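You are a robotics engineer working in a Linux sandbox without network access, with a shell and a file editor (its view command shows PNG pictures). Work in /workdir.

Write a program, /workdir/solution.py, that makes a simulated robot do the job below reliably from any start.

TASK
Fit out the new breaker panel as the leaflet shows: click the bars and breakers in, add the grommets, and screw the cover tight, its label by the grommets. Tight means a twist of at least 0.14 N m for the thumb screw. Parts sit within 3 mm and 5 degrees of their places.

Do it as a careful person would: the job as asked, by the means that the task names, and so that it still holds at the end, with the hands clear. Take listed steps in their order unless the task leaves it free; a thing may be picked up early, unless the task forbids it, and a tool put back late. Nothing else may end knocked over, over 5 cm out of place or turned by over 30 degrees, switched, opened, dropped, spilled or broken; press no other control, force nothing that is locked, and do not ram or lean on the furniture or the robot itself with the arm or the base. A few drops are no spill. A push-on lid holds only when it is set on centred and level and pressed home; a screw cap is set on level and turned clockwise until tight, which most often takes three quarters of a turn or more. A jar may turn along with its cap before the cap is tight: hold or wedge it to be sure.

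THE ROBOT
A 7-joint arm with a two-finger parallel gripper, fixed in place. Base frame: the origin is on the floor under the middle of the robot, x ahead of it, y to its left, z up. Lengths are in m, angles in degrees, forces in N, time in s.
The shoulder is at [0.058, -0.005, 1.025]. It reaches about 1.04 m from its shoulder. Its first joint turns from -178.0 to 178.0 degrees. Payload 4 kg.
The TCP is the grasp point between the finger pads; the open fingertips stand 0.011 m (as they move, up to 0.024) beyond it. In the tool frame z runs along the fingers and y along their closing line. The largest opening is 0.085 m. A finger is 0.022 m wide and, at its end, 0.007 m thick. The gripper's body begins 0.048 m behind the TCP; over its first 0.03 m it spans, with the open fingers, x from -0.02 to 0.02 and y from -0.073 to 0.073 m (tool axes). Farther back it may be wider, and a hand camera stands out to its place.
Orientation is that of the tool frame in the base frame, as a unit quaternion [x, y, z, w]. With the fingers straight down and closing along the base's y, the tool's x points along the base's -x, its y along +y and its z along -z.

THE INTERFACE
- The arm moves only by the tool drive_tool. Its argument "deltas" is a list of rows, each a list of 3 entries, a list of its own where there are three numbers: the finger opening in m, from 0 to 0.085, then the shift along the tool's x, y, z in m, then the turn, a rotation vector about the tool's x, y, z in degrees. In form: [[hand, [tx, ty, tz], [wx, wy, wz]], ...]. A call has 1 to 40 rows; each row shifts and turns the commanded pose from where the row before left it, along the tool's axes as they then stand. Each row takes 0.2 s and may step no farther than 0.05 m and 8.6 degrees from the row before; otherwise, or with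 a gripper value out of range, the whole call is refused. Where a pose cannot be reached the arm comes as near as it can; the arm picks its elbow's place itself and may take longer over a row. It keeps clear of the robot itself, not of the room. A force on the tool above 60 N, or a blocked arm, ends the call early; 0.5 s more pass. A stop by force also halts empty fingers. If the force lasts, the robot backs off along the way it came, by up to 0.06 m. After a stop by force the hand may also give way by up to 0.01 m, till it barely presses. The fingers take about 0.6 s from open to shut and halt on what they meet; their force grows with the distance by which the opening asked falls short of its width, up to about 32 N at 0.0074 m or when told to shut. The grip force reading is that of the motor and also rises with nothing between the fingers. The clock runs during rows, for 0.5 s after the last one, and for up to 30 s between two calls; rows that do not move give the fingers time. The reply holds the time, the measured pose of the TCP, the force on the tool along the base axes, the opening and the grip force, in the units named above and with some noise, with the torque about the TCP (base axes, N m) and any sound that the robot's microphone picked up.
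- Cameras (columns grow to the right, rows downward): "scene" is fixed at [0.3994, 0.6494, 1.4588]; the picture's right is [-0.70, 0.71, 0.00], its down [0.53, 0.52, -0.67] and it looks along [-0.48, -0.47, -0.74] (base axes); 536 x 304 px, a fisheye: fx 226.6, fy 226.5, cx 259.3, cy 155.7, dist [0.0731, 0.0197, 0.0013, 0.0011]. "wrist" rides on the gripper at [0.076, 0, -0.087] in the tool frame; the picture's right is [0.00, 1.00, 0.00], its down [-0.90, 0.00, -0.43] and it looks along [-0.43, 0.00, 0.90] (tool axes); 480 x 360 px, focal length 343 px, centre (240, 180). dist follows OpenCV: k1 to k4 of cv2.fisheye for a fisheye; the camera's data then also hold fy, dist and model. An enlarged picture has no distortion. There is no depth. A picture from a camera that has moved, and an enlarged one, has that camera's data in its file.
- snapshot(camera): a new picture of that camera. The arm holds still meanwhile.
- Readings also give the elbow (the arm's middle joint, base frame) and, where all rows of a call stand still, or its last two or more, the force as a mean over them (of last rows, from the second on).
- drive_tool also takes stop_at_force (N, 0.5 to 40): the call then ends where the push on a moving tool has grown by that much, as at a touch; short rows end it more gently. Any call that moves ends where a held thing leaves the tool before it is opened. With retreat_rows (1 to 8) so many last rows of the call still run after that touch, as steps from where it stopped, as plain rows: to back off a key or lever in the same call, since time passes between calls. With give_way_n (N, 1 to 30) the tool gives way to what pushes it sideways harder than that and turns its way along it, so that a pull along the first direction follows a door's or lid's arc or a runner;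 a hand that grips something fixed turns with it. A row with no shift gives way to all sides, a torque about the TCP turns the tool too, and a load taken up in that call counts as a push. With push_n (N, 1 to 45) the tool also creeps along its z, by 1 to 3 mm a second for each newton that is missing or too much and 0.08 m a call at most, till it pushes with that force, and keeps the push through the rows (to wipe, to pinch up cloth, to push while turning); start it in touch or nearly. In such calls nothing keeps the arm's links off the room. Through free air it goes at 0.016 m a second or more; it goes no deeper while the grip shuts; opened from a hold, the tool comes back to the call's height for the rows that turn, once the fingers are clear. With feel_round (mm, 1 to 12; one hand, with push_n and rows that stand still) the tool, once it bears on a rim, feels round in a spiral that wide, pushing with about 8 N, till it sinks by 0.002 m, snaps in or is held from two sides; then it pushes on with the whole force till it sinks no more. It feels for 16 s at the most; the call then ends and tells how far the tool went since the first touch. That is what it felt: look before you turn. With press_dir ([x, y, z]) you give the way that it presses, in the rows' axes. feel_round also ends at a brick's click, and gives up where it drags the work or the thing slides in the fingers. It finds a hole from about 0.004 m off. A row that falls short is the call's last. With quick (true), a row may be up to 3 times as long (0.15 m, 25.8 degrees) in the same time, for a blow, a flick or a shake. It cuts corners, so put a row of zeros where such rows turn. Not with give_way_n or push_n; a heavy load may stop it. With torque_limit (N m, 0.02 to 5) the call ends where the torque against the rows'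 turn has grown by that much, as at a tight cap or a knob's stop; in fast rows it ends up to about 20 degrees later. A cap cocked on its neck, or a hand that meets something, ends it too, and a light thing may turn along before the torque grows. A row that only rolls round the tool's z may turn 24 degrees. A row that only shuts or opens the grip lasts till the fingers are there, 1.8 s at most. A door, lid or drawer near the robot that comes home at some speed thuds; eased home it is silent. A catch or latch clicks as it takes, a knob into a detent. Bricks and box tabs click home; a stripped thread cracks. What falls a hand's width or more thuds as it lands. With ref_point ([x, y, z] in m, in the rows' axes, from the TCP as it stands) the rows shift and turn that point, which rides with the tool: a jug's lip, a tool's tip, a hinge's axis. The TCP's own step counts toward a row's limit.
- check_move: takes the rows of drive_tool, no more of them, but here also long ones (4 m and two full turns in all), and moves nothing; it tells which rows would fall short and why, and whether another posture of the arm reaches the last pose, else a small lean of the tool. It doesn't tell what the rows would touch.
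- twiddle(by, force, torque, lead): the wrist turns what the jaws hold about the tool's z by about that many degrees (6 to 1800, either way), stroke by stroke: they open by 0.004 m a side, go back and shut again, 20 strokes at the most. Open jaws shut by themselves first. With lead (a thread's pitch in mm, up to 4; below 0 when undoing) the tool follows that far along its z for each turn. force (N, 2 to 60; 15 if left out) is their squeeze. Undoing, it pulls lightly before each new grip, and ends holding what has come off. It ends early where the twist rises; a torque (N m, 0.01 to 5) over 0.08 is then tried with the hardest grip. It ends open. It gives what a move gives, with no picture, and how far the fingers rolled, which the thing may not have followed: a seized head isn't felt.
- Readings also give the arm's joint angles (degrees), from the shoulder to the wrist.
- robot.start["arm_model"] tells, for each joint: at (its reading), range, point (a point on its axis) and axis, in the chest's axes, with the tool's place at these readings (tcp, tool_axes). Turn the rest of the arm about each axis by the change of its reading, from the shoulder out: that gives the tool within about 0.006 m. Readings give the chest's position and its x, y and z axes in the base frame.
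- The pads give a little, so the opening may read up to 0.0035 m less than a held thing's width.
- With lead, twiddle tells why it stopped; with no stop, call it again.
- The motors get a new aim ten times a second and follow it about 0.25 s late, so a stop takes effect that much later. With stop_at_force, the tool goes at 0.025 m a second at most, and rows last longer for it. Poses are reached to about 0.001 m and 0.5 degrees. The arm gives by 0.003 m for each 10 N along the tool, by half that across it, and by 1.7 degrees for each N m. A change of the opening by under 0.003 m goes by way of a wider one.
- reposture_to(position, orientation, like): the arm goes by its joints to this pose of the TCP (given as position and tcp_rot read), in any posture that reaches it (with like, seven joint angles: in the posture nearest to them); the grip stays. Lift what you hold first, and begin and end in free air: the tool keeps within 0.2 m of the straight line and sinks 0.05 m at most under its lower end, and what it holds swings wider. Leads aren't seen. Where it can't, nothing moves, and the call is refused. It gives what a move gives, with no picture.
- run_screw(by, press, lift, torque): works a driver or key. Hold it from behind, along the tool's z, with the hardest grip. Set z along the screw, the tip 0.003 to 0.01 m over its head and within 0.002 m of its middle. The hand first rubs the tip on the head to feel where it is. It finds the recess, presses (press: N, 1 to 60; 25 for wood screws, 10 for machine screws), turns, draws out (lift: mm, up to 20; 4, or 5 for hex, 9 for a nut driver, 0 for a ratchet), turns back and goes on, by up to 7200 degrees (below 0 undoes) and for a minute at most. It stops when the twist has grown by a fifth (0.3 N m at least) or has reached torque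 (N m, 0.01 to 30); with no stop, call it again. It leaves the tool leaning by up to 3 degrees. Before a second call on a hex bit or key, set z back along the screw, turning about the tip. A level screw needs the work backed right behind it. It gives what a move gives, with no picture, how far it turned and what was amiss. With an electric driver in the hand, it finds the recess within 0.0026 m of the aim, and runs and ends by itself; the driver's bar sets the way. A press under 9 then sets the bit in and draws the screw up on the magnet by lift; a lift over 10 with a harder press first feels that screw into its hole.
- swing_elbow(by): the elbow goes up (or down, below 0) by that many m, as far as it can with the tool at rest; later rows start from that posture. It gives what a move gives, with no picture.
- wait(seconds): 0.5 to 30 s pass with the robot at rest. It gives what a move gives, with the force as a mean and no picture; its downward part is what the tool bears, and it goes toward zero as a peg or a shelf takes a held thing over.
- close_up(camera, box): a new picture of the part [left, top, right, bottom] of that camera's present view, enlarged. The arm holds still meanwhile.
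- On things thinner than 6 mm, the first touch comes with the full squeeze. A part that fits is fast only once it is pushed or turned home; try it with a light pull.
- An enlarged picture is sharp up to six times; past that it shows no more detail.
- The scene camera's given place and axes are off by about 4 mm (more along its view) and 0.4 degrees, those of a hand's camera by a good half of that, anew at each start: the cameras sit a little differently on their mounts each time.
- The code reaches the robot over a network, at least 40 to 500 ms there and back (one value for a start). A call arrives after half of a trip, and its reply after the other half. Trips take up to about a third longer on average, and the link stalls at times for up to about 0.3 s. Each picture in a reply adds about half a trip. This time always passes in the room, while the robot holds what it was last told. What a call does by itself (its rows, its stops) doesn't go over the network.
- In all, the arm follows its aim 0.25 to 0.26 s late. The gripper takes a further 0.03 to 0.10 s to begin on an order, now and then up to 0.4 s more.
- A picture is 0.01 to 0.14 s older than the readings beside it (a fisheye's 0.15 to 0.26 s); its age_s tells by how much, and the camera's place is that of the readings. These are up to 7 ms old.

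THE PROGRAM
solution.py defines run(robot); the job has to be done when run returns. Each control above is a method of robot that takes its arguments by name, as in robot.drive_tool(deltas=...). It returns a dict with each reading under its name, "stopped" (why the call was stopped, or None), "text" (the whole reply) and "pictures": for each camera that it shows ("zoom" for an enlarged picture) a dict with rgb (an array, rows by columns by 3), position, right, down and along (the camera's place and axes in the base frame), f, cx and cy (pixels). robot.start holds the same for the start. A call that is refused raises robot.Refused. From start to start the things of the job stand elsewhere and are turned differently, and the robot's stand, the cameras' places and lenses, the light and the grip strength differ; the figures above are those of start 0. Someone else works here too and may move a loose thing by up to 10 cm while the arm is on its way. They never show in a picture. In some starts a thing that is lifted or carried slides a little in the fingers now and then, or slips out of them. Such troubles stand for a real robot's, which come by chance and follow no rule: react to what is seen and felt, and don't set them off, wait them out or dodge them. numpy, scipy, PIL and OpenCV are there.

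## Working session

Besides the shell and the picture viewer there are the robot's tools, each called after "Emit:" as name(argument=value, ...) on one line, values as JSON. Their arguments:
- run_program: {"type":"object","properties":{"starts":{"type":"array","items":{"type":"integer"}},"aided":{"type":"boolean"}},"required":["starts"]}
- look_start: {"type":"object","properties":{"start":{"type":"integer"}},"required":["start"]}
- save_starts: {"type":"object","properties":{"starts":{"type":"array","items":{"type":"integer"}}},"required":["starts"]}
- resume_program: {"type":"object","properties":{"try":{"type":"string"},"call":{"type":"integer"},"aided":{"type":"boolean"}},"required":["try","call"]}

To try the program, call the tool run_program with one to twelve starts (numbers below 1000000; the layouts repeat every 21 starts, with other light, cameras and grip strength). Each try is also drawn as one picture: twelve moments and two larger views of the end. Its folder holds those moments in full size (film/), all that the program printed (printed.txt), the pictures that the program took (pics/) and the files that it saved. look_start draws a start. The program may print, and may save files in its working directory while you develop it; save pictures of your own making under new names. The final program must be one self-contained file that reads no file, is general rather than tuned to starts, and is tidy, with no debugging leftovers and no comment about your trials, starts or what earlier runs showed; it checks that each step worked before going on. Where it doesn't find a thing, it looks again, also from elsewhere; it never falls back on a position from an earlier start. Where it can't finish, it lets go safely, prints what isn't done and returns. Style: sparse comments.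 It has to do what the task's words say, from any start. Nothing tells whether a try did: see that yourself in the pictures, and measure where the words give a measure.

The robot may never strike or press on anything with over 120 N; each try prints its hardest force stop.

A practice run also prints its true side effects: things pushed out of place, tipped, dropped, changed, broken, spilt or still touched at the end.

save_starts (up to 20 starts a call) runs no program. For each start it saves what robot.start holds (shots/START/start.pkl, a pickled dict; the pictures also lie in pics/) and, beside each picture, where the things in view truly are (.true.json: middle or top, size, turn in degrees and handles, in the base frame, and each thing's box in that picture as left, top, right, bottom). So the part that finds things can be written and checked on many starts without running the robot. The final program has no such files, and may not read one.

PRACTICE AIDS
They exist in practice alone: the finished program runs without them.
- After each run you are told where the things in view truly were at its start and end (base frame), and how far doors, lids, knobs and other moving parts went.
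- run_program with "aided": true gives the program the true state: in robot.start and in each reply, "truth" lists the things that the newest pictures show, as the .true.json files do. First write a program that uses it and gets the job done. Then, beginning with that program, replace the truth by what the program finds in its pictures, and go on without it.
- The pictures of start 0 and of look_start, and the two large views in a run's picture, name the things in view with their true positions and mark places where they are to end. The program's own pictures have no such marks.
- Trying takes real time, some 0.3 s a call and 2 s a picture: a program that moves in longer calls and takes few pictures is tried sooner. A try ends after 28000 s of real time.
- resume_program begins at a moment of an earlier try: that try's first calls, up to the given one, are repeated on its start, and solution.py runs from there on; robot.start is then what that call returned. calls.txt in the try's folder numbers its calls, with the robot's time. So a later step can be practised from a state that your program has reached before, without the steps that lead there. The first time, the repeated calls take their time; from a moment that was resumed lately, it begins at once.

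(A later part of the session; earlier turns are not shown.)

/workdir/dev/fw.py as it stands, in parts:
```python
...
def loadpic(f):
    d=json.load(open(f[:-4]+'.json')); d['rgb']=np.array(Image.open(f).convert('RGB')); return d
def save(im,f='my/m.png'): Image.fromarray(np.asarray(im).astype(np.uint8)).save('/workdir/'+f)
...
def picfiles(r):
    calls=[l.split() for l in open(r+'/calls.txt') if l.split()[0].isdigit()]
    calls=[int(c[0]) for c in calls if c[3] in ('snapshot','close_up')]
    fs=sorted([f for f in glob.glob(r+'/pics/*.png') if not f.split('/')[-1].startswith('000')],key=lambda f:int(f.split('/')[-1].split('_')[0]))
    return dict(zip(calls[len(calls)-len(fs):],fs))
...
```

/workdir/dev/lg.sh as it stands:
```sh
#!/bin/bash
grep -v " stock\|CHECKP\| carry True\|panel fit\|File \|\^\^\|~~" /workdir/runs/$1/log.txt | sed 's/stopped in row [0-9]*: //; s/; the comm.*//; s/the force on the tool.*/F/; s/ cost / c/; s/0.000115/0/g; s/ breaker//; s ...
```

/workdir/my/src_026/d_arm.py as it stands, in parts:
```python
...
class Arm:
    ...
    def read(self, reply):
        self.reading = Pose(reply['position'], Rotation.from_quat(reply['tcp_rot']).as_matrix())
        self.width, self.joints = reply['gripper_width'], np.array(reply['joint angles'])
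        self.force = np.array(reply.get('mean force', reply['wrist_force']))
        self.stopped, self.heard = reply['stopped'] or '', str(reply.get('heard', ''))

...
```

```bash
cd /workdir; cat src/f_grips.py
```

```text
# ---------------------------------------------------------------- grips

ROOM = 0.003


class Grips:
    """The ways to hold a shape: poses of the tool in the shape's frame, with their widths and costs.
    A pinch is a closing axis, the block between the pads, the pads' offsets, the area that suffices and a penalty."""

    def __init__(self, shape, pinches, step=15):
        parts = [self.sample(shape, step, *pinch) for pinch in pinches]
        self.poses = Pose.join([part[0] for part in parts])
        self.width, self.cost, self.central = [np.concatenate([part[i] for part in parts]) for i in (1, 2, 3)]
        self.lever = np.linalg.norm((self.poses.backed(-fingertip(self.width)[:, None]).p - shape.middle)[:, :2], axis=1)

    @staticmethod
    def sample(shape, step, axis, block, offsets, enough, penalty):
        low, high = np.sort(np.reshape(block, (3, 2))).T * MM
        width, centre = (high - low)[axis], (low + high) / 2
        ticks = [[a + 1e-4] if i == axis else np.arange(a + MM / 2, b, MM) for i, (a, b) in enumerate(zip(low, high))]
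        face = np.array(list(itertools.product(*ticks)))
        face = face[shape.solids.distances(face).min(1) < 0.0004] - centre
        z = -EYE[2 if axis < 2 else 0]
        depths, lines, poses, costs = np.arange(38, 1.9, -0.5) * MM, [], [], []
        for angle, side, offset in itertools.product(np.arange(0, 360, step), (1, -1), np.array(offsets) * MM):
            R = about(axis, angle) @ np.c_[np.cross(side * EYE[axis], z), side * EYE[axis], z]
            x, _, along = (face @ R).T
            under = np.abs(x - offset) < 0.011
            if under.any() and (shape.rests[:, 2] @ shape.same @ R[:, 2]).min() < -0.3:
                tips = along[under].min() + depths
                covered = along[under] < tips[:, None]
                area = covered.sum(1)
                spots = covered @ face[under] / np.maximum(area, 1)[:, None]
                aside = np.abs(spots @ R[:, 0]) / 0.04
                keep = (area > 0.3 * enough) & (area < 1.6 * enough) & (aside < 1.5) & (tips < along[under].max() + 0.006)
                poses.append(Pose(centre + np.outer(tips - fingertip(width), R[:, 2]) + offset * R[:, 0],
                                  np.tile(R, (len(tips), 1, 1)))[keep])
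                costs.append(penalty + (2.5 * np.maximum(1 - area / enough, 0) ** 2 + aside)[keep])
                lines += [(len(poses), offset == 0)] * keep.sum()
        poses, costs, (lines, central) = Pose.join(poses), np.concatenate(costs), np.array(lines).T
        keep = gaps(hand_shape(width + 0.002), poses, shape.solids, 0.002).min(1) > 0.0004
        keep &= gaps(hand_shape(width + 0.002)[4:], poses, shape.solids, 0.003).min(1) > 0.002
        keep = np.concatenate([np.nonzero(keep & (lines == line))[0][::4] for line in np.unique(lines)])
        return poses[keep], np.full(len(keep), width), costs[keep], central[keep] > 0


@functools.cache
def grips_of(shape):
    if shape is COVER:
        return Grips(shape, [(1, HANDLE, (-16, -8, 0, 8, 16), 380, 0)], 7.5)
    if shape is SCREW:
        return Grips(shape, [(1, (-2, 2, -9.5, 9.5, 18.5, 28), (-5, 0, 5), 37, 0), (1, (-1, 1, -2.4, 2.4, 0, 13), (-5, 0, 5), 18, 1.8)])
    if shape is GROMMET:
        block = (-15, 15, -6.5, 6.5, 0, 24)
        return Grips(shape, [(1, block, (-5, 0, 5), 300, 0), (0, block, (0,), 110, 0.3), (2, block, (0,), 170, 0.3)])
    if shape in (GROUND_BAR, NEUTRAL_BAR):
        return Grips(shape, [(axis, (-70, 70, -6, 6, 0, 14), (-54, -36, -20, -8, 0, 8, 20, 36, 54), 220, 0) for axis in (1, 2)], 7.5)
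    w = shape.solids.half[0, 0] / MM
    return Grips(shape, [(1, (-w, w, -22, 22, 49.5, 60), (-8, -6, -4, 0, 4, 6, 8), 150, 0),
                         (1, (-w, w, -38, 38, 0, 49.5), (-12, -6, 0, 6, 12), 300, 0.6),
                         (0, (-w, w, -38, 38, 0, 60), (-28, -14, 0, 14, 28), 400, 0.2),
                         (2, (-w, w, -3, 22, 0, 60), (-4, 0, 4), 250, 1)])


@functools.cache
def cover_edges():
    """Pinches that can drag the cover but not bear it: the handle's ends, and the plate between window and rim."""
    ends = [(0, block, (-8, 0, 8), 45, 1) for block in mirrored(115, 160, -20, 20, 0, 3, y=(1,))]
    sides = [(1, block, (0,), 45, 1) for x in (0, 85, -85) for block in mirrored(x - 20, x + 20, 23, 95, 0, 3, x=(1,))]
    return Grips(COVER, [(0, HANDLE, (-4, 0, 4), 120, 0)] + ends + sides, 7.5)


def unlike_grips(found):
    """The cheapest few grips that differ from each other; a grip is a cost, a tool pose, a width and a slop."""
    chosen = []
    for grip in sorted((grip for grip in found if np.isfinite(grip[0])), key=lambda grip: grip[0]):
        if len(chosen) < 5 and all(angle_of(grip[1].R @ other[1].R.T) > 25 or grip[2] != other[2] for other in chosen):
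            chosen.append(grip)
    return chosen


class Move:
    """One pick and put: the tool's pose in the thing's frame, and where the thing goes.
    The fingers come down with slop on each side. With a push, the thing is not lifted: the tool shifts by that and yaws."""

    def __init__(self, hold, width, target, final=False, slop=ROOM, push=None, yaw=0):
        self.hold, self.width, self.target, self.final = hold, width, target, final
        self.slop, self.rough, self.push, self.yaw = slop, slop != ROOM, push, yaw

    def slid(self, tool):
        return Pose(tool.p + self.push, about(2, self.yaw) @ tool.R)


class Planner(Scout):
    STAGE_COST, GOOD_GRIP = 3, 4

    def __init__(self, robot):
        super().__init__(robot)
        self.misses = []

    def room(self, tools, width, world, opened=ROOM):
        """The least gap of the hand, shut and open at the poses and open on its way there."""
        wide, least = hand_shape(min(width + 2 * opened, 0.085)), np.full(len(tools), 0.008)
        for body, back in ((hand_shape(width + 0.001)[:4], 0), (wide, 0), (wide, 0.022), (wide, 0.045)):
            live = np.nonzero(least > 0.0008)[0]
            gap = gaps(body, tools[live].backed(back), world, 0.011)
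            gap[:, 4:] -= 0.003
            least[live] = np.minimum(least[live], gap.min(1))
        return least

    def awkwardness(self, tools, widths, world, lift, opened=ROOM):
        """The cost of having the hand at each pose; infinite where it can't be. Poses that have failed cost more."""
        strain = np.maximum(self.arm.strain(tools), self.arm.strain(tools.raised(lift)))
        room = np.zeros(len(tools))
        for width in np.unique(widths):
            live = (strain < 0.97) & (widths == width)
            room[live] = self.room(tools[live], width, world, opened)
        costs = 1.5 * strain ** 2 + 2 * (1 + tools.R[:, 2, 2]) + (np.maximum(0.005 - room, 0) / 0.0035) ** 2
        for miss in self.misses:
            alike = np.abs(np.sum(tools.R * miss.R, 1)).min(1) > 0.93
            costs += 1.5 * alike * (np.linalg.norm(tools.p - miss.p, axis=1) < 0.015)
        return np.where(room > 0.0008, costs, np.inf)

    def options(self, shape, poses, world, lean=70, lift=0.05, among=True):
        """The cost of every grip at each pose and symmetry."""
        grips = grips_of(shape)
        frames = poses.R[:, None] @ shape.same
        down, askew = [frames[..., 2, :] @ grips.poses.R[..., i].T for i in (2, 1)]
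        n, i, g = index = np.nonzero((-down > np.cos(np.radians(lean))) & (np.abs(askew) < 0.8) & among)
        tools = shape.turned(poses[n], shape.same[i]) * grips.poses[g]
        costs = np.full(down.shape, np.inf)
        costs[index] = grips.cost[g] + 4 * askew[index] ** 2 + self.awkwardness(tools, grips.width[g], world, lift)
        return costs

    def free_spots(self, thing, world):
        """Handy places of the bench: two with room for the thing all round, and a tighter one."""
        spots = np.array([self.on_panel(x, y, 12) for x in range(-600, 601, 25) for y in range(-200, 351, 25)])
        lying = world[world.corners()[..., 2].max(1) > self.table + 0.002]
        room = np.minimum(lying.distances(spots).min(1), self.from_edge(spots) - 0.03)
        cost = 2 * np.linalg.norm(spots - thing.middle, axis=1)
        cost += 6 * np.maximum(np.abs(np.linalg.norm((spots - self.arm.shoulder)[:, :2], axis=1) - 0.53) - 0.04, 0)
        for need, weight in (thing.shape.radius, 25), (thing.shape.radius, 25), (0.02, 10):
            best = spots[np.argmin(cost + weight * np.maximum(0.07 + need - room, 0) + 100 * (room < need + 0.01))]
            cost += 10 * (np.linalg.norm(spots - best, axis=1) < 0.12)
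            yield best

    def stages(self, thing, world):
        """Poses in which the thing could be set down for a new grip."""
        shape, turns = thing.shape, np.zeros((0, 3, 3))
        for rest, yaw in itertools.product(shape.rests[shape is SCREW:], range(0, 360, 30)):
            if not (shape.apart(turns, about(2, yaw) @ rest) < 10).any():
                turns = np.concatenate([turns, [about(2, yaw) @ rest]])
        poses = Pose.stack([shape.resting(*spot[:2], self.table, R) for spot in self.free_spots(thing, world) for R in turns])
        return poses[gaps(shape.solids, poses.raised(0.005 + 0.008 * (shape is COVER)), world).min(1) > 0.004]

    def load(self, shape, hold, width):
        return Solids.join([hand_shape(width + 0.001), shape.solids.at(hold.inverse())])

    def choose(self, thing, here, targets, costs, hover, world):
        """The cheapest move for which there is a way; only the first target is the final one."""
        shape, grips, arm = thing.shape, grips_of(thing.shape), self.arm
        total = here.min(0) + costs.min(1) + np.linalg.norm(targets.p - thing.pose.p, axis=1)[:, None]
        best = np.argsort(total, axis=None)[:400]
        n, g = np.unravel_index(best[np.isfinite(total.ravel()[best])], total.shape)
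        holds = shape.turned(Pose(), shape.same) * grips.poses[g[:, None]]
        picks, puts = thing.pose * holds, targets[n[:, None]] * holds
        rolls = np.abs(arm.posture(picks)[0][:, :, None, 6] - arm.posture(puts)[0][:, None, :, 6])
        total = here.T[g][:, :, None] + costs[n, :, g][:, None] + rolls / 200
        total += np.linalg.norm(targets.p[n] - thing.pose.p, axis=1)[:, None, None]
        for _ in range(8):
            if not np.isfinite(total).any():
                break
            k, i, j = np.unravel_index(total.argmin(), total.shape)
            move = Move(holds[k, i], grips.width[g[k]], puts[k, j] * holds[k, i].inverse(), n[k] == 0)
            end = puts[k, j].moved(hover if move.final else UP * 0.012)
            if self.way(end, self.load(shape, move.hold, move.width), world, 0.008, picks[k, i], laden=True):
                log('move', shape.name, 'final' if move.final else self.panel.inverse().of(move.target.p) / MM, 'cost', total.min(), 'w', move.width, 'hold', move.hold.p / MM, move.hold.R[:, 2], 'lean', between(picks[k, i].R[:, 2], -UP), between(puts[k, j].R[:, 2], -UP))
                return move
            log('  no way', total.min(), move.width, move.hold.p / MM, arm.posture(picks[k, i])[0], arm.posture(end)[0], arm.strain(picks[k, i]), arm.strain(end))
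            alike = (angle_of(picks.R @ picks.R[k, i].T) < 20)[:, :, None] & (angle_of(puts.R @ puts.R[k, j].T) < 20)[:, None]
            total[alike & (n == n[k])[:, None, None]] = np.inf
        return None

    def plan(self, thing, seat, limit):
        """The next move toward the seat: straight there, or to a place where a better grip can be had.
        None if the thing, as it lies, has no grip that costs less than the limit."""
        shape, world = thing.shape, self.solids(thing)
        here, hover = self.options(shape, Pose.stack([thing.pose]), world)[0], self.panel.R @ seat.hover
        if not here.min() < limit:
            return None
        for tilt in seat.tilts:
            goal = self.panel * Pose(seat.spot, about(0, tilt))
            there = self.options(shape, Pose.stack([goal]), world, 47, 0.085 if seat.aside else 0.045,
                                 grips_of(shape).lever < (0.027 if seat.clicks else np.inf))
            if there.min() < self.GOOD_GRIP:
                break
        if (here.min(0) + there[0].min(0)).min() < there.min() + 1.5 * self.STAGE_COST:
            move = self.choose(thing, here, Pose.stack([goal]), there, hover, world)
            if move:
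                return move
        stages = self.stages(thing, world)
        if not len(stages):
            return None
        among = grips_of(shape).central & (grips_of(shape).cost < 1.2)
        for ends in here, there[0]:
            among[np.argsort(ends.min(0))[:120]] = True
        picks = puts = self.options(shape, stages, world, 62, 0.03, among)
        if shape in (COVER, SCREW):
            stages = stages.raised(0.007)
            puts = self.options(shape, stages, world, 62, 0.03, among)
        holding = there[0].min(0)
        for _ in range(3):
            onward = (picks.min(1) + holding).min(1) + self.STAGE_COST
            holding = np.minimum(holding, (puts.min(1) + onward[:, None]).min(0))
        return self.choose(thing, here, Pose.join([Pose.stack([goal]), stages]),
                           np.concatenate([there, puts + onward[:, None, None]]), hover, world)

    def rough_grips(self, thing, world, count=3000):
        """Pinches that come at the thing askew: good grips are jolted at random, and the least flawed are jolted anew."""
        shape, grips, random, found = thing.shape, grips_of(thing.shape), self.random, []
        own, frames = shape.solids.at(thing.pose), thing.pose.R[2] @ shape.same
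        seeds = np.argwhere((frames @ grips.poses.R[..., 2].T < -0.5) & (np.abs(frames @ grips.poses.R[..., 1].T) < 0.7))
        for width, slop in itertools.product(np.unique(grips.width[seeds[:, 1]]), (0.004, 0.009)):
            wide, tips = hand_shape(min(width + 2 * slop, 0.085)), Pose(UP * (fingertip(width) - 0.003))
            i, g = random.choice(seeds[grips.width[seeds[:, 1]] == width], count).T
            tools = first = shape.turned(thing.pose, shape.same[i]) * grips.poses[g]
            best = np.arange(count)
            for size in (1, 0.5, 0.3, 0.2, 0.1):
                k, jolts = random.choice(best, count), size * random.normal(size=(count, 6)) * (random.random((count, 6)) < 0.55)
                tools = tools[k] * tips * Pose(jolts[:, :3] * [0.008, 0.002, 0.004], turn(jolts[:, 3:] * 22)) * tips.inverse()
                first, g = first[k], g[k]
                bite = -gaps(hand_shape(width - 0.008)[:4], tools, own, 0.01).reshape(-1, 2, 2).min(1).max(1)
                flaws = np.maximum([0.003 - bite, 0.0015 - gaps(wide, tools, world, 0.002).min(1),
                                    0.0015 - gaps(wide, Pose.join([tools, tools.backed(0.01)]), own, 0.002).reshape(2, count, -1).min((0, 2)),
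                                    0.01 * (self.arm.strain(tools) - 0.9)], 0)
                costs = grips.cost[g] + angle_of(transposed(first.R) @ tools.R) / 20 + 50 * slop + flaws.sum(0) / MM
                best = np.argsort(flaws.sum(0) / MM + 0.1 * costs + 0.3 * random.random(count))[:count // 12]
            k = np.nonzero((bite > 0.0015) & (flaws[1:3].max(0) < 0.0005))[0]
            costs = costs[k] + self.awkwardness(tools[k], np.full(len(k), width), world, 0.05, slop)
            found += [(costs[j], tools[k[j]], width, slop) for j in np.argsort(costs)[:200]]
        return unlike_grips(found)

    def edge_grips(self, thing, world):
        grips = cover_edges()
        tools = thing.pose * grips.poses
        costs = grips.cost + self.awkwardness(tools, grips.width, world, 0.01, 0.004)
        return unlike_grips((costs[i], tools[i], grips.width[i], 0.004) for i in np.argsort(costs)[:300])

    def havens(self, thing, world):
        """Poses just over free places, in which the thing faces the arm as it does now."""
        for spot in self.free_spots(thing, world):
            pan = turn(swing(*[(p - self.arm.shoulder) * [1, 1, 0] for p in (thing.middle, spot)]))
            pose = thing.shape.resting(*spot[:2], self.table + 0.01, pan @ thing.pose.R)
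            if gaps(thing.shape.solids, Pose.stack([pose]), world).min() > 0.008:
                yield pose

    def plan_snatch(self, thing):
        """A move by a rough grip that lifts a small thing out of a corner."""
        world = self.solids(thing)
        for (_, tool, width, slop), target in itertools.product(self.rough_grips(thing, world), self.havens(thing, world)):
            hold = thing.pose.inverse() * tool
            if self.way(target.raised(0.012) * hold, self.load(thing.shape, hold, width), world, 0.008, tool, laden=True):
                log('snatch', thing.shape.name, self.panel.inverse().of(target.p) / MM, width, slop, (self.panel.inverse() * tool).R[:, 2], (self.panel.inverse() * tool).R[:, 1])
                return Move(hold, width, target, slop=slop)
        return None

    def touches(self, thing, world, count=80000):
        """Unlike ways to set the shut fingers beside the thing: cost, tool, and the point and normal of the side."""
        shape, random, hand, own = thing.shape, self.random, hand_shape(0), thing.shape.solids.at(thing.pose)
        solid = shape.solids.distances(shape.skin[:, :3]).min(1) < 1e-4
        sides = random.choice(shape.skin[solid & (np.abs(shape.skin[:, 3:6] @ thing.pose.R[2]) < 0.7)], count)
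        points, normals = thing.pose.of(sides[:, :3]), unit(sides[:, 3:6] @ thing.pose.R.T * [1, 1, 0])
        R = turn(random.normal(size=(count, 3)) * [25, 25, 0]) @ about(2, 45 * random.integers(8, size=count)) @ self.panel.R @ DOWN
        tips = hand[:2].hull() @ transposed(R)
        heights = points[:, 2] - random.uniform(0, 0.01, count)
        tools = Pose(np.c_[(points + 0.022 * normals - tips.mean(1))[:, :2], heights - tips[..., 2].min(1)], R)
        k = np.nonzero((heights > self.table + 0.002) & (self.arm.strain(tools) < 0.97))[0]
        tools.p[k] -= normals[k] * (gaps(hand[:4], tools[k], own).min(1, keepdims=True) - 0.0025)
        k = k[gaps(hand[:6], tools[k], world, 0.002).min(1) > MM]
        k = k[np.minimum(gaps(hand, tools[k], own, 0.003), gaps(hand, tools[k].backed(0.012), own, 0.003)).min(1) > 0.002]
        bite = -gaps(hand[:4], tools[k].moved(-normals[k] * 0.012), own, MM).min(1)
        costs = self.awkwardness(tools[k], np.zeros(len(k)), world, 0.03, 0) + (np.maximum(0.006 - bite, 0) / 0.002) ** 2
        costs += (heights[k] - own.corners()[..., 2].min()) / 0.02
        chosen = []
        for i in np.argsort(costs)[:np.sum(costs < 8)]:
            near = np.linalg.norm(points[k[chosen]] - points[k[i]], axis=1) < 0.25 * shape.radius
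            if not (near & (normals[k[chosen]] @ normals[k[i]] > 0.8)).any():
                chosen.append(i)
        return zip(costs[chosen], tools[k[chosen]], points[k[chosen]], normals[k[chosen]])

    def slides(self, thing, world):
        """Drags by a grip and pushes with shut fingers: cost, move, and the poses that the thing goes through."""
        shape, steps, back = thing.shape, np.linspace(0, 1, 7), thing.pose.inverse()

        def path(pivot, push, yaw):
            return Pose(pivot + np.outer(steps, push), about(2, steps * yaw)) * Pose(-pivot) * thing.pose

        grips, lengths, yaws = self.rough_grips(thing, world), (0.03, 0.06), (0,)
        if shape is COVER:
            grips, lengths, yaws = self.edge_grips(thing, world), (0.03, 0.07, 0.12), (0, 20, -20, 40, -40)
        for (cost, tool, width, slop), heading, yaw in itertools.product(grips, range(0, 360, 45), yaws):
            for push in np.outer(lengths, about(2, heading + self.panel.yaw)[:, 0]):
                way = path(tool.p, push, yaw)
                yield 0.3 * cost + abs(yaw) / 100, Move(back * tool, width, way[-1], slop=slop, push=push, yaw=yaw), way
        inertia = 0.8 * np.sum((thing.pose.of(shape.skin[:, :3]) - thing.middle)[:, :2] ** 2, 1).mean()
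        for cost, tool, point, normal in self.touches(thing, world):
            for push in np.outer((0.022, 0.038, 0.058, 0.083), -normal):
                lever = point - thing.middle
                yaw = np.degrees(np.cross(lever, push)[2] / (inertia + lever[:2] @ lever[:2]))
                way = path(point, push, yaw)
                if abs(yaw) < 40:
                    yield 1 + 0.5 * cost + abs(yaw) / 50, Move(back * tool, 0, way[-1], slop=0, push=push), way

    def remoteness(self, shape, poses):
        """How far the arm has to stretch for the handiest grip at each pose."""
        grips = grips_of(shape)
        tools = poses[:, None] * grips.poses[grips.central]
        return (self.arm.posture(tools)[1] + (tools.R[..., 2, 2] > -0.45)).min(1)

    def plan_slide(self, thing, limit):
        """A slide that takes the thing to where it has a grip within the limit; with no limit, nearer to the arm will do."""
        shape, world, box = thing.shape, self.solids(thing), PANEL.solids.at(self.panel)
        others = Solids.join([other.shape.solids.at(other.pose) for other in self.known(thing)])
        moves, costs = [], []
        for cost, move, way in self.slides(thing, world):
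            far, tool = np.linalg.norm(move.push), thing.pose * move.hold
            if self.arm.strain(move.slid(tool)) > 1 or self.from_edge(move.target.of(shape.middle)) < 0.04 + shape.radius / 4:
                continue
            jam, sweep = [max(-gaps(shape.solids, way.raised(0.003), solids, MM).min(), 0) for solids in (box, others)]
            hand = hand_shape(min(move.width + 2 * move.slop, 0.085))
            if jam < 0.002 + 0.3 * far * (move.width == 0) \
                    and self.passable(self.arm.route([move.slid(tool)], tool, 0.005, 3), hand, world, 0.0008):
                moves.append(move)
                costs.append(cost + 8 * far + 100 * jam + 400 * sweep)
        if not moves:
            return None
        targets = Pose.stack([move.target for move in moves])
        onward = self.options(shape, targets, world, among=grips_of(shape).cost < 1.2).min((1, 2))
        gain = self.remoteness(shape, Pose.stack([thing.pose])) - self.remoteness(shape, targets)
        onward = np.minimum(onward, np.where(gain > 0.01, 14 - 50 * np.minimum(gain, 0.15), np.inf))
        best = np.argmin(costs + np.where(onward < limit, onward, np.inf))
        log('slide', shape.name, len(moves), moves[best].width, moves[best].slop, np.sort(costs + onward)[:5], onward[best], 'from', self.panel.inverse().of((thing.pose * moves[best].hold).backed(-0.024).p) / MM, moves[best].push @ self.panel.R / MM, (self.panel.inverse() * thing.pose * moves[best].hold).R[:, 2], 'to', self.panel.inverse().of(targets[best].of(shape.middle)) / MM, (targets[best] * thing.pose.inverse()).yaw)
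        return moves[best] if onward[best] < limit else None

    def next_move(self, loose, seat):
        """One of the loose things and its next move: by a good grip, by a slide toward one, or as best it can be had."""
        for limit in (self.GOOD_GRIP, np.inf):
            for thing in loose:
                move = self.plan(thing, seat, limit)
                if move:
                    return thing, move
            for thing in loose:
                snatch = limit > self.GOOD_GRIP and thing.shape is not COVER
                move = snatch and self.plan_snatch(thing) or self.plan_slide(thing, limit)
                if move:
                    return thing, move
        raise Failure(f'there is no grip for the {seat.shape.name}')
```

```bash
cd /workdir; dev/lg.sh 026_start220 | tail -120 | head -70; ls runs/026_start220; tail -30 runs/026_start220/printed.txt | cut -c1-200
```

```text
513 1293/528 
    hunt thumb screw [172.9 -35.8 76.7] [-0.921 0 0.391] [31.7 68.1 12.2 10.1 29.5] -7.63 
    hunt thumb screw [173.2 -34.5 76.7] [-0.921 0 0.391] [32.2 66.5 12.1 9.7 29.0] -7.7 
    hunt thumb screw [173.2 -34.5 76.7] [-0.921 0 0.391] [32.2 66.5 12.1 9.7 29.0] -7.7 
    hunt thumb screw [173.2 -34.5 76.7] [-0.921 0 0.391] [32.2 66.5 12.1 9.7 29.0] -7.7
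517 1312/541 
    hunt thumb screw [52.3 -44.6 89.9] [-0.557 0.272 -0.785] [70.2 74.2 6.4 13.9 27.7] -2.09 
    hunt thumb screw [52.3 -40.3 92.7] [-0.320 0.317 -0.893] [68.3 53.3 3.6 13.6 32.6] -5.11 
    hunt thumb screw [60.0 -38.4 70.9] [-0.642 -0.454 0.618] [65.6 61.1 19.8 12.4 28.6] 5.71 
    hunt thumb screw [63.2 -42.3 83.0] [-0.744 -0.096 -0.662] [59.5 60.3 20.5 11.9 32.1] 3.19
521 1330/563 
    hunt thumb screw [43.6 -60.7 63.6] [-0.774 -0.632 -0.030] [83.2 14.4 25.4 16.6 37.9] 10.9 
    hunt thumb screw [44.2 -46.1 78.5] [-1.0 0 0] [67.0 -13.4 14.1 16.2 75.9] 2.2e-05 
    hunt thumb screw [44.1 -46.1 78.5] [-1.0 0 0] [67.3 -14.7 16.0 16.0 75.9] 3.17e-05 
    hunt thumb screw [44.0 -61.4 63.3] [-0.772 -0.631 -0.073] [84.1 18.2 26.8 14.2 29.0] 10.3
525 1358/591 
    hunt thumb screw [41.3 -57.0 68.1] [0.678 0.4 0.616] [63.2 -13.2 23.4 13.6 97.3] 8.38 
    hunt thumb screw [41.7 -56.3 66.8] [-0.725 -0.021 0.689] [59.4 -12.6 24.5 10.2 94.2] 6.18 
    hunt thumb screw [53.7 -57.4 66.9] [-0.752 0.191 0.631] [58.3 -9.8 20.4 9.9 90.6] 8.25 
    hunt thumb screw [39.4 -52.4 62.4] [0.927 -0.229 0.297] [59.0 -1.1 17.5 9.3 60.3] 11.6
529 1392/604 
    hunt thumb screw [393.1 -291.0 7.3] [-0.921 0 0.391] [55.2 41.1 12.3 3.5 10.7] -30 
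    hunt thumb screw [526.8 -339.4 10.2] [0.776 -0.236 0.585] [28.6 38.0 15.1 2.7 14.3] -30 
    hunt thumb screw [395.9 -290.7 7.3] [0.889 0.238 0.391] [50.2 27.2 23.9 2.5 11.6] -30 
    hunt thumb screw [527.8 -345.2 7.3] [0.651 0.651 0.391] [28.6 36.9 13.5 2.2 12.9] -30
533 1409/618 
    hunt thumb screw [313.8 -309.0 15.5] [-0.240 0.042 -0.970] [76.8 -25.8 52.7 2.1 5.8] -30 
    hunt thumb screw [310.9 -320.3 9.1] [-1.0 0 0] [99.8 33.3 94.2 1.9 3.1] -30 
    hunt thumb screw [315.7 -311.1 15.3] [-0.895 -0.132 -0.426] [88.0 0.0 68.7 1.8 4.5] -30 
    hunt thumb screw [310.9 -320.2 9.1] [-1.0 0 0] [99.9 33.3 94.2 1.6 2.7] -30
537 1427/635 
    hunt thumb screw [369.0 -36.0 9.6] [0.662 -0.478 0.577] [15.5 74.4 0.6 2.6 8.5] -30 
    hunt thumb screw [368.9 -35.6 9.6] [0.662 -0.478 0.577] [14.2 71.1 0.5 2.3 8.5] -30 
    hunt thumb screw [368.9 -35.6 9.6] [0.662 -0.478 0.577] [14.2 71.1 0.5 2.3 8.5] -30 
    hunt thumb screw [368.9 -35.6 9.6] [0.662 -0.478 0.577] [14.2 71.1 0.5 2.3 8.5] -30
541 1449/635  fixture cover rest 1.46 0.805 -0.0643 0.77 0.575
541 1449/655 
    hunt thumb screw [210.8 230.1 76.7] [-0.921 0 0.391] [40.6 78.3 20.9 8.8 11.6] -9.69 
    hunt thumb screw [210.9 230.3 76.7] [-0.921 0 0.391] [40.9 76.6 21.1 8.7 11.6] -9.79 
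    hunt thumb screw [210.9 230.3 76.7] [-0.921 0 0.391] [40.9 76.6 21.1 8.7 11.6] -9.79 
    hunt thumb screw [210.9 230.3 76.7] [-0.921 0 0.391] [40.9 76.6 21.1 8.7 11.6] -9.79
545 1474/674 
    hunt thumb screw [151.5 77.3 72.8] [-0.167 0.164 -0.972] [40.2 54.6 13.3 10.3 43.3] 8.68 
    hunt thumb screw [147.9 79.8 62.5] [-0.369 -0.257 0.893] [44.5 49.9 16.4 9.1 34.4] 8.34 
    hunt thumb screw [151.7 77.5 72.6] [-0.176 0.145 -0.974] [37.3 52.7 13.9 8.9 40.6] 8.62 
    hunt thumb screw [152.2 77.9 73.4] [-0.141 0.129 -0.982] [37.9 47.7 15.4 8.2 46.9] 8.24
549 1498/675  review cover 2 0.831 0.89 0.506 0.753 [-0.694 0.030 0]
549 1498/675  review thumb screw 2 0.174 0.911 0.967 0.578 [-0.012 -0.666 0]
549 1498/696 
    hunt thumb screw [152.4 -83.5 73.0] [0.183 -0.234 -0.955] [47.6 22.5 20.8 7.2 48.2] 10.2 
    hunt thumb screw [152.0 -83.1 74.3] [0.223 -0.218 -0.950] [43.4 27.8 21.9 6.7 53.6] 9.15 
    hunt thumb screw [151.7 -83.4 73.9] [0.207 -0.219 -0.954] [43.9 27.7 21.7 6.6 46.0] 9.47 
    hunt thumb screw [152.1 -83.6 73.4] [0.202 -0.231 -0.952] [44.1 26.6 22.1 6.5 46.0] 10
553 1525/711 
    hunt thumb screw [92.2 -60.9 68.3] [-0.774 0.005 0.633] [67.9 8.1 22.1 10.5 38.8] 5.22 
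    hunt thumb screw [86.2 -63.1 68.0] [-0.725 0.027 -0.688] [66.7 14.7 16.9 8.9 30.4] 6.03 
    hunt thumb screw [150.8 -80.6 73.2] [-0.065 -0.010 -0.998] [30.7 53.8 9.5 7.5 37.5] 7.4 
    hunt thumb screw [172.4 22.2 76.7] [-0.921 0 0.391] [41.7 66.0 22.1 6.4 14.7] -3.92
557 1546/735 
    hunt thumb screw [92.1 -60.6 68.7] [-0.716 -0.026 0.698] [62.7 7.5 17.2 18.0 79.9] 4.24 
    hunt thumb screw [92.3 -60.4 68.9] [-0.721 -0.040 0.692] [62.1 6.2 15.8 17.2 80.4] 4.2 
    hunt thumb screw [92.3 -60.4 68.9] [-0.721 -0.040 0.692] [62.1 6.2 15.8 17.2 80.4] 4.2 
    hunt thumb screw [92.3 -60.4 68.9] [-0.721 -0.040 0.692] [62.1 6.2 15.8 17.2 80.4] 4.2
561 1574/763 
    hunt thumb screw [91.8 -47.2 67.9] [0.687 -0.363 0.630] [61.7 1.7 20.7 21.6 112.5] 8.27 
    hunt thumb screw [91.9 -46.9 68.2] [0.687 -0.359 0.632] [61.0 1.1 20.2 21.6 117.9] 7.89 
    hunt thumb screw [97.9 -50.7 66.0] [0.642 0.411 0.647] [59.8 0.9 19.1 19.8 115.2] 10.1 
    hunt thumb screw [79.5 -58.8 64.9] [-0.438 -0.613 0.657] [56.9 7.2 19.4 18.9 106.2] 11.1
565 1608/764  review cover 2 0.795 0.918 0.503 0.78 [-0.043 -0.191 0]
565 1608/777 
calls.txt
film
film.png
keep.pkl
log.txt
pics
printed.txt
solution.py
start.pkl
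Stopped: a thumb screw is nowhere to be found.
Not done: thumb screw not fitted, thumb screw not fitted, thumb screw not fitted, thumb screw not fitted.
```

```bash
cd /workdir; dev/lg.sh 026_start220 | grep -n "DROP" ; dev/lg.sh 026_start220 | grep -B22 -A50 "DROP thumb" | cut -c1-200; cat dev/t65.py; sed -n '440,470p' runs/026_start220/calls.txt | cut -c1-200
```

```text
128:269 543/134  DROP blue [-76.2 0.4 141.7] 0.0335 
235:447 908/208  DROP thumb screw [-39.5 -174.7 75.5] 0.0076 thud
406 829/201  lower [-0.558 -0.616 -0.403] [-0.8 0 0.8]  F
410 834/201  verify 0.885 0.872 0.695 [0.170 0.056 -0.653] [-0.037 0.128 0.177]
410 834/201 FILLED 14
414 840/202  review grommet 2 0.831 0.82 0.0731 0.506 [0.329 -0.063 0]
414 840/202  review grommet 2 1.14 0.812 0.251 0.402 [0.218 -0.096 0]
414 840/203  review grommet 2 1.14 0.815 0.254 0.424 [0.442 0.374 0]
418 846/203  measure cover 0.943 0.988 0.797 [0.050 -0.153 0.439] [-0.055 0.307 0.018]
418 846/204 move cover final c2.1 w 0.008 hold [-12.0 52.0 29.6] [0.609 0 -0.793] lean 37.5 37.5
420 852/204  inspect cover 0.916 0.919 0.736 [-0.151 0.134 0] -0.154
420 852/205  twins 1.33 1.33
424 859/205  grip 8.1 [-0.762 0.153 0.297] [0.580 0.930 0.040]
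429 878/206  in hand cover 0.475 0.894 [-0.285 0.165 -0.878] [-0.944 -0.187 0.034]
433 885/206  lower [0.603 0.074 0.076] [-0.3 -0.1 -2.3]  F
440 895/207  measure cover 0.931 0.466 0.761 [-0.2 1.1 0.1] [-0.062 0.001 0.186]
440 895/207  holes [0.1 0.7 0.2 -0.5 1.6 0.0 0.1 1.6 0.2 -0.5 0.7 0.1]
440 895/207 FILLED 15
440 895/208 move thumb screw final c0.52 w 0.019 hold [-0.3 0.1 43.7] [0.224 -0.129 -0.966] lean 15 15
442 900/208  inspect thumb screw 0.721 0.798 0.502 [-0.245 0.143 0] 0.0464
442 900/208  review thumb screw 1 0.165 0.768 0.552 0.633 [0.548 0.425 0]
442 900/208  review thumb screw 1 0.179 0.834 0.889 0.548 [-0.050 0.039 0]
446 906/208  grip 18.6 [-0.121 0.281 -0.074] [0 0.150 0.080]
447 908/208  carry False [0.2 -0.3 -0.2] [0.0787 0.132 0.132 0.132 0.125] the held thing left the tool
447 908/208  DROP thumb screw [-39.5 -174.7 75.5] 0.0076 thud
448 910/208 MISHAP the thumb screw slipped out of the fingers
453 916/209  fixture screw strip 0.87 0.879 0.548 0.763 0.502
453 916/209  review thumb screw 2 0.259 0.806 0.726 0.54 [-0.010 -0.283 0]
453 916/210  review thumb screw 2 0.00446 0 0.997 0.609 [0 0 0]
453 916/210  review thumb screw 2 0.125 0.771 0.772 0.567 [-0.4 1.2 -0.0]
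453 916/227 
    hunt thumb screw [-147.6 -84.8 73.9] [0.085 -0.370 -0.925] [49.7 23.2 27.6 8.2 45.1] 9.37 
    hunt thumb screw [-147.3 -84.7 74.4] [0.068 -0.396 -0.916] [51.7 17.9 26.3 7.6 41.5] 8.78 
    hunt thumb screw [-148.0 -84.7 73.6] [0.169 -0.332 -0.928] [48.6 18.7 24.3 6.8 46.0] 10.1 
    hunt thumb screw [-148.3 -84.9 73.6] [0.020 -0.442 -0.897] [48.4 18.4 27.9 6.7 45.5] 9.25
457 940/248 
    hunt thumb screw [-146.7 -81.8 65.0] [-0.812 0.399 0.427] [55.3 -2.7 26.1 4.7 39.3] 9.16 
    hunt thumb screw [-152.6 -86.8 13.5] [0 0 1.0] [83.5 9.0 60.3 4.4 9.8] 6.57 
    hunt thumb screw [-152.6 -86.8 13.5] [0 0 1.0] [82.8 9.0 60.3 4.2 9.4] 6.57 
    hunt thumb screw [-152.6 -86.8 13.5] [0 0 1.0] [82.8 9.0 60.3 4.2 9.4] 6.57
461 966/249  fixture screw strip 1.01 0.914 0.663 0.804 0.646
461 966/249  review thumb screw 2 0.362 0.837 0.779 0.572 [0.144 0.206 0]
461 966/249  review thumb screw 2 0.00446 0 0 0 [0 0 0]
461 966/249  review thumb screw 2 0.317 0.813 0.854 0.55 [-0.011 0.112 0]
461 966/277 
    hunt thumb screw [-144.2 -81.0 72.0] [0.032 0.102 -0.994] [41.8 30.1 14.3 10.8 60.3] 9.15 
    hunt thumb screw [-143.7 -81.8 72.3] [0.039 0.047 -0.998] [36.6 36.0 15.5 10.1 63.8] 8.49 
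    hunt thumb screw [-148.0 -84.6 74.0] [0.371 0.207 -0.905] [42.7 17.7 24.3 9.0 92.9] 10.2 
    hunt thumb screw [-149.2 -82.9 72.4] [0.344 0.107 -0.933] [42.5 20.9 21.9 8.3 77.7] 10.9
465 1002/296 
    hunt thumb screw [-173.8 -13.3 12.9] [0.374 -0.336 0.864] [53.2 13.9 22.6 4.1 19.6] -3.44 
    hunt thumb screw [-174.3 -9.5 12.2] [-0.665 -0.447 0.598] [53.3 13.3 20.2 4.1 24.6] -1.55 
    hunt thumb screw [-173.1 -13.1 10.8] [0.422 -0.282 0.861] [56.5 12.1 23.0 4.0 20.5] -1.65 
    hunt thumb screw [-173.7 -13.3 12.9] [0.374 -0.336 0.864] [51.8 13.2 23.2 3.6 18.3] -3.08
469 1026/318 
    hunt thumb screw [-147.3 44.2 58.3] [-0.980 -0.099 0.175] [63.3 44.1 37.6 6.5 15.2] 6.95 
    hunt thumb screw [-147.2 43.4 58.0] [-0.940 -0.299 0.165] [61.6 41.3 38.9 6.0 13.4] 7.03 
    hunt thumb screw [-144.9 34.3 61.5] [-0.979 -0.185 -0.082] [48.3 25.9 28.3 3.3 9.8] 6.22 
    hunt thumb screw [-147.1 42.0 59.3] [-0.954 -0.250 0.165] [35.5 39.8 37.4 2.4 34.8] 7
473 1053/351 
    hunt thumb screw [-150.3 83.9 73.2] [0.344 -0.024 -0.939] [33.9 36.9 15.2 8.5 64.7] 9.39 
    hunt thumb screw [-146.5 84.2 73.0] [0.417 0.208 -0.885] [37.0 29.3 16.8 6.9 71.4] 11.3 
    hunt thumb screw [-149.4 83.8 71.5] [0.161 -0.044 -0.986] [29.1 41.0 10.5 6.7 58.0] 10.2 
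    hunt thumb screw [-150.6 84.4 73.7] [0.380 -0.023 -0.925] [36.4 26.6 16.2 6.3 68.3] 9.04
477 1089/352  fixture screw strip 1.15 0.917 0.7 0.828 0.735
477 1089/352  review thumb screw 2 0.366 0.782 0.8 0.464 [-0.193 -0.039 0]
477 1089/352  review thumb screw 2 0.188 0.88 0.885 0.541 [1.6 -0.8 0.0]
477 1089/353  review thumb screw 2 0.299 0.721 0.861 0.434 [-0.138 -0.057 0]
477 1089/390 
    hunt thumb screw [-157.3 -78.2 58.8] [-0.162 -0.675 0.720] [48.5 33.8 24.4 12.7 45.5] 11.9 
    hunt thumb screw [-157.3 -77.9 58.7] [-0.169 -0.659 0.733] [49.9 30.6 23.5 11.6 36.6] 11.8 
    hunt thumb screw [-148.7 -82.7 73.5] [0.349 0.287 -0.892] [38.6 26.1 18.1 10.5 111.2] 11.1 
    hunt thumb screw [-153.1 -77.1 63.0] [0.205 0.955 0.213] [44.1 24.4 17.4 10.0 58.5] 11.2
481 1125/409 
    hunt thumb screw [-248.0 -18.8 76.7] [-0.921 0 0.391] [8.8 83.1 -0.1 3.6 8.9] -30 
exec(open('/workdir/dev/fw.py').read())
r=sys.argv[1]; pf=picfiles('/workdir/runs/'+r); ims=[]
for c in eval(sys.argv[2]):
    c=min(pf,key=lambda k:abs(k-c)); im=cv2.resize(loadpic(pf[c])['rgb'],(600,450),interpolation=cv2.INTER_CUBIC); cv2.putText(im,str(c),(3,24),0,.9,(0,255,0)); ims.append(im)
save(tile(ims,3))
440 895.5 s snapshot
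441 899.6 s drive_tool
442 899.8 s snapshot
443 901.4 s drive_tool
444 903.9 s drive_tool
445 905.2 s drive_tool
446 906.1 s drive_tool
447 908.5 s drive_tool
448 910.0 s drive_tool
449 911.5 s drive_tool
450 913.2 s drive_tool
451 913.4 s snapshot
452 916.1 s drive_tool
453 916.4 s snapshot
454 937.2 s drive_tool
455 937.5 s snapshot
456 940.4 s drive_tool
457 940.6 s snapshot
458 962.8 s drive_tool
459 963.0 s snapshot
460 966.3 s drive_tool
461 966.6 s snapshot
462 998.2 s drive_tool
463 998.4 s snapshot
464 1002.2 s drive_tool
465 1002.4 s snapshot
466 1023.3 s drive_tool
467 1023.6 s snapshot
468 1025.6 s drive_tool
469 1025.8 s snapshot
470 1049.6 s drive_tool
```

View /workdir/runs/026_start220/film.png

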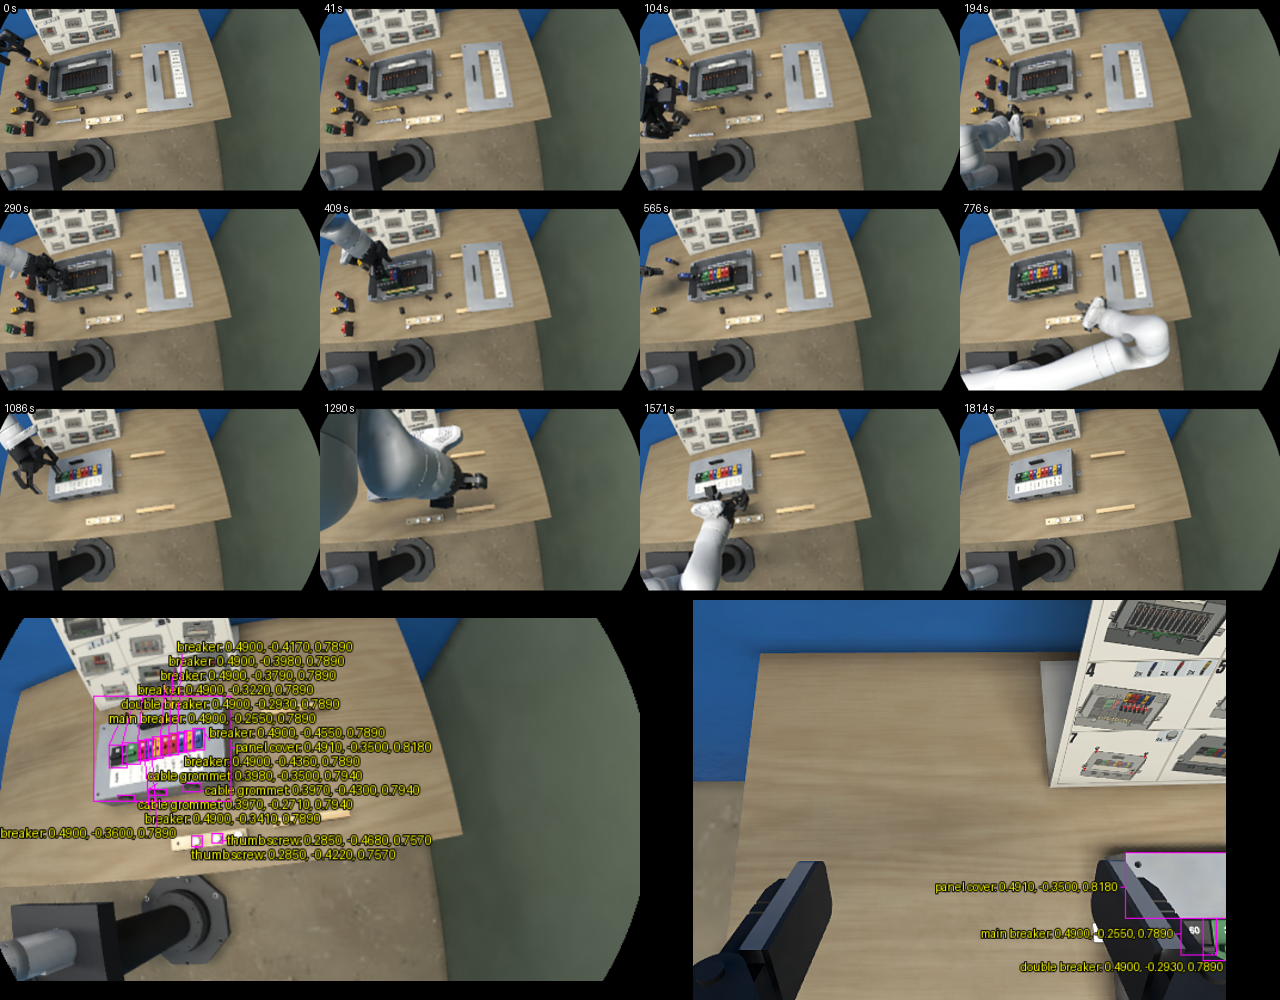

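```bash
cd /workdir; OMP_NUM_THREADS=1 python3 dev/t65.py 026_start220 "[442,451,453,455,457,459,461,463,465]"; ls runs/026_start220/film
```

```text
00_0s.png
01_41s.png
02_104s.png
03_194s.png
04_290s.png
05_409s.png
06_565s.png
07_776s.png
08_1086s.png
09_1290s.png
10_1571s.png
11_1814s.png
```

View /workdir/my/m.png

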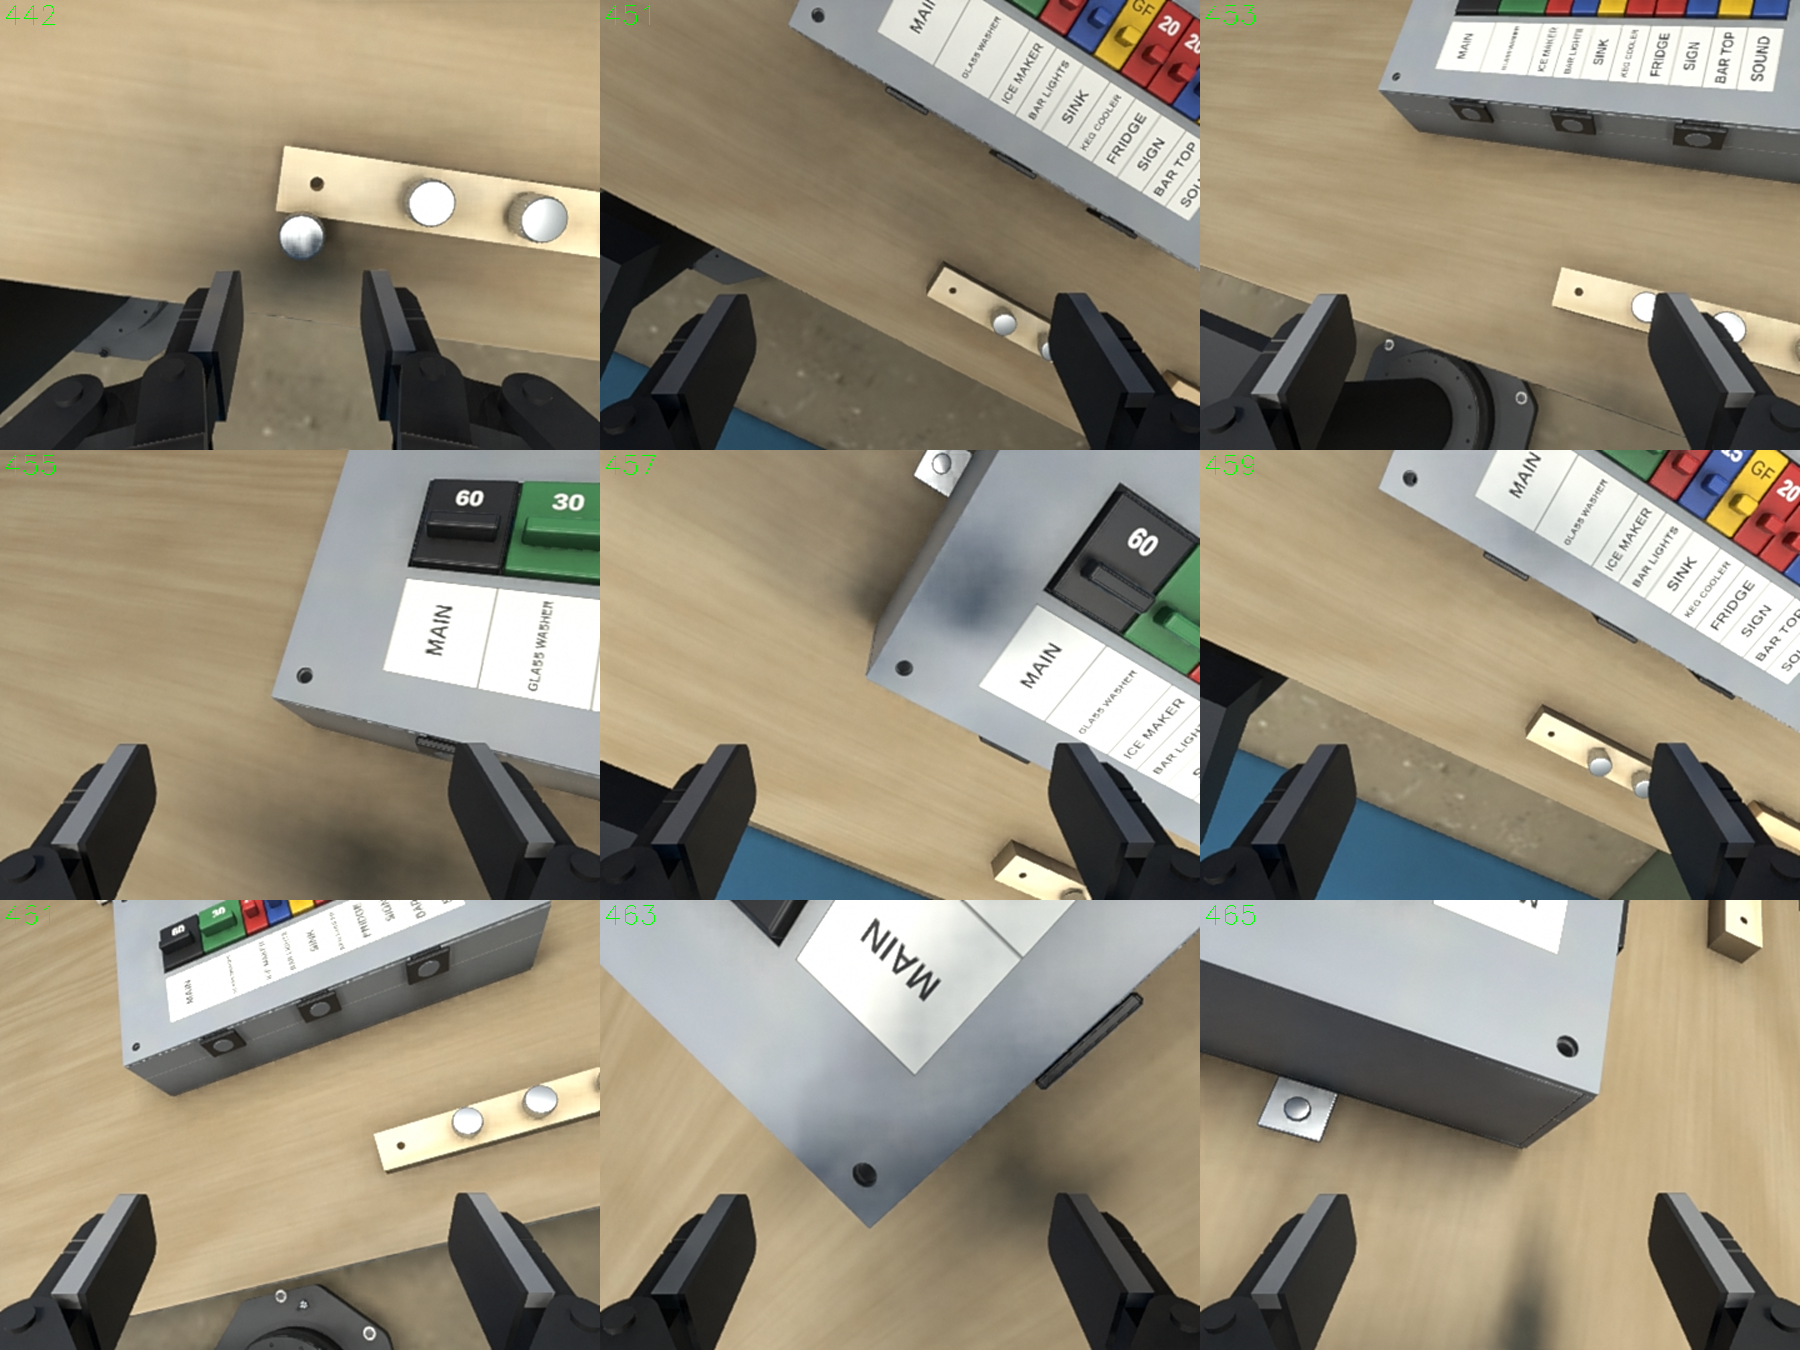

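```bash
cd /workdir; cat > dev/t90.py <<'E'
exec(open('/workdir/dev/fw.py').read())
pf=picfiles('/workdir/runs/026_start220')
im=loadpic(pf[461])['rgb'][290:360,180:330]
a=cv2.resize(im,None,fx=7,fy=7,interpolation=cv2.INTER_CUBIC)
b=cv2.resize(loadpic(pf[453])['rgb'][265:360,130:280],None,fx=7,fy=7,interpolation=cv2.INTER_CUBIC)
save(np.vstack([a,b]))
E
OMP_NUM_THREADS=1 python3 dev/t90.py; grep -h DROP runs/02[56]*/log.txt runs/018*/log.txt | grep -i screw | cut -c1-100
```

```text
509 970/191  DROP thumb screw [-68.8 -131.2 95.9] 0.0075 
667 1294/260  DROP thumb screw [49.6 -133.4 98.7] 0.0074 
637 1244/302  DROP thumb screw [102.8 -131.3 104.2] 0.0065 
447 908/208  DROP thumb screw [-39.5 -174.7 75.5] 0.0076 thud
465 887/184  DROP thumb screw [157.5 -98.7 108.6] 0.0074 
498 979/229  DROP thumb screw [-201.6 -80.3 107.2] 0.0072 
```

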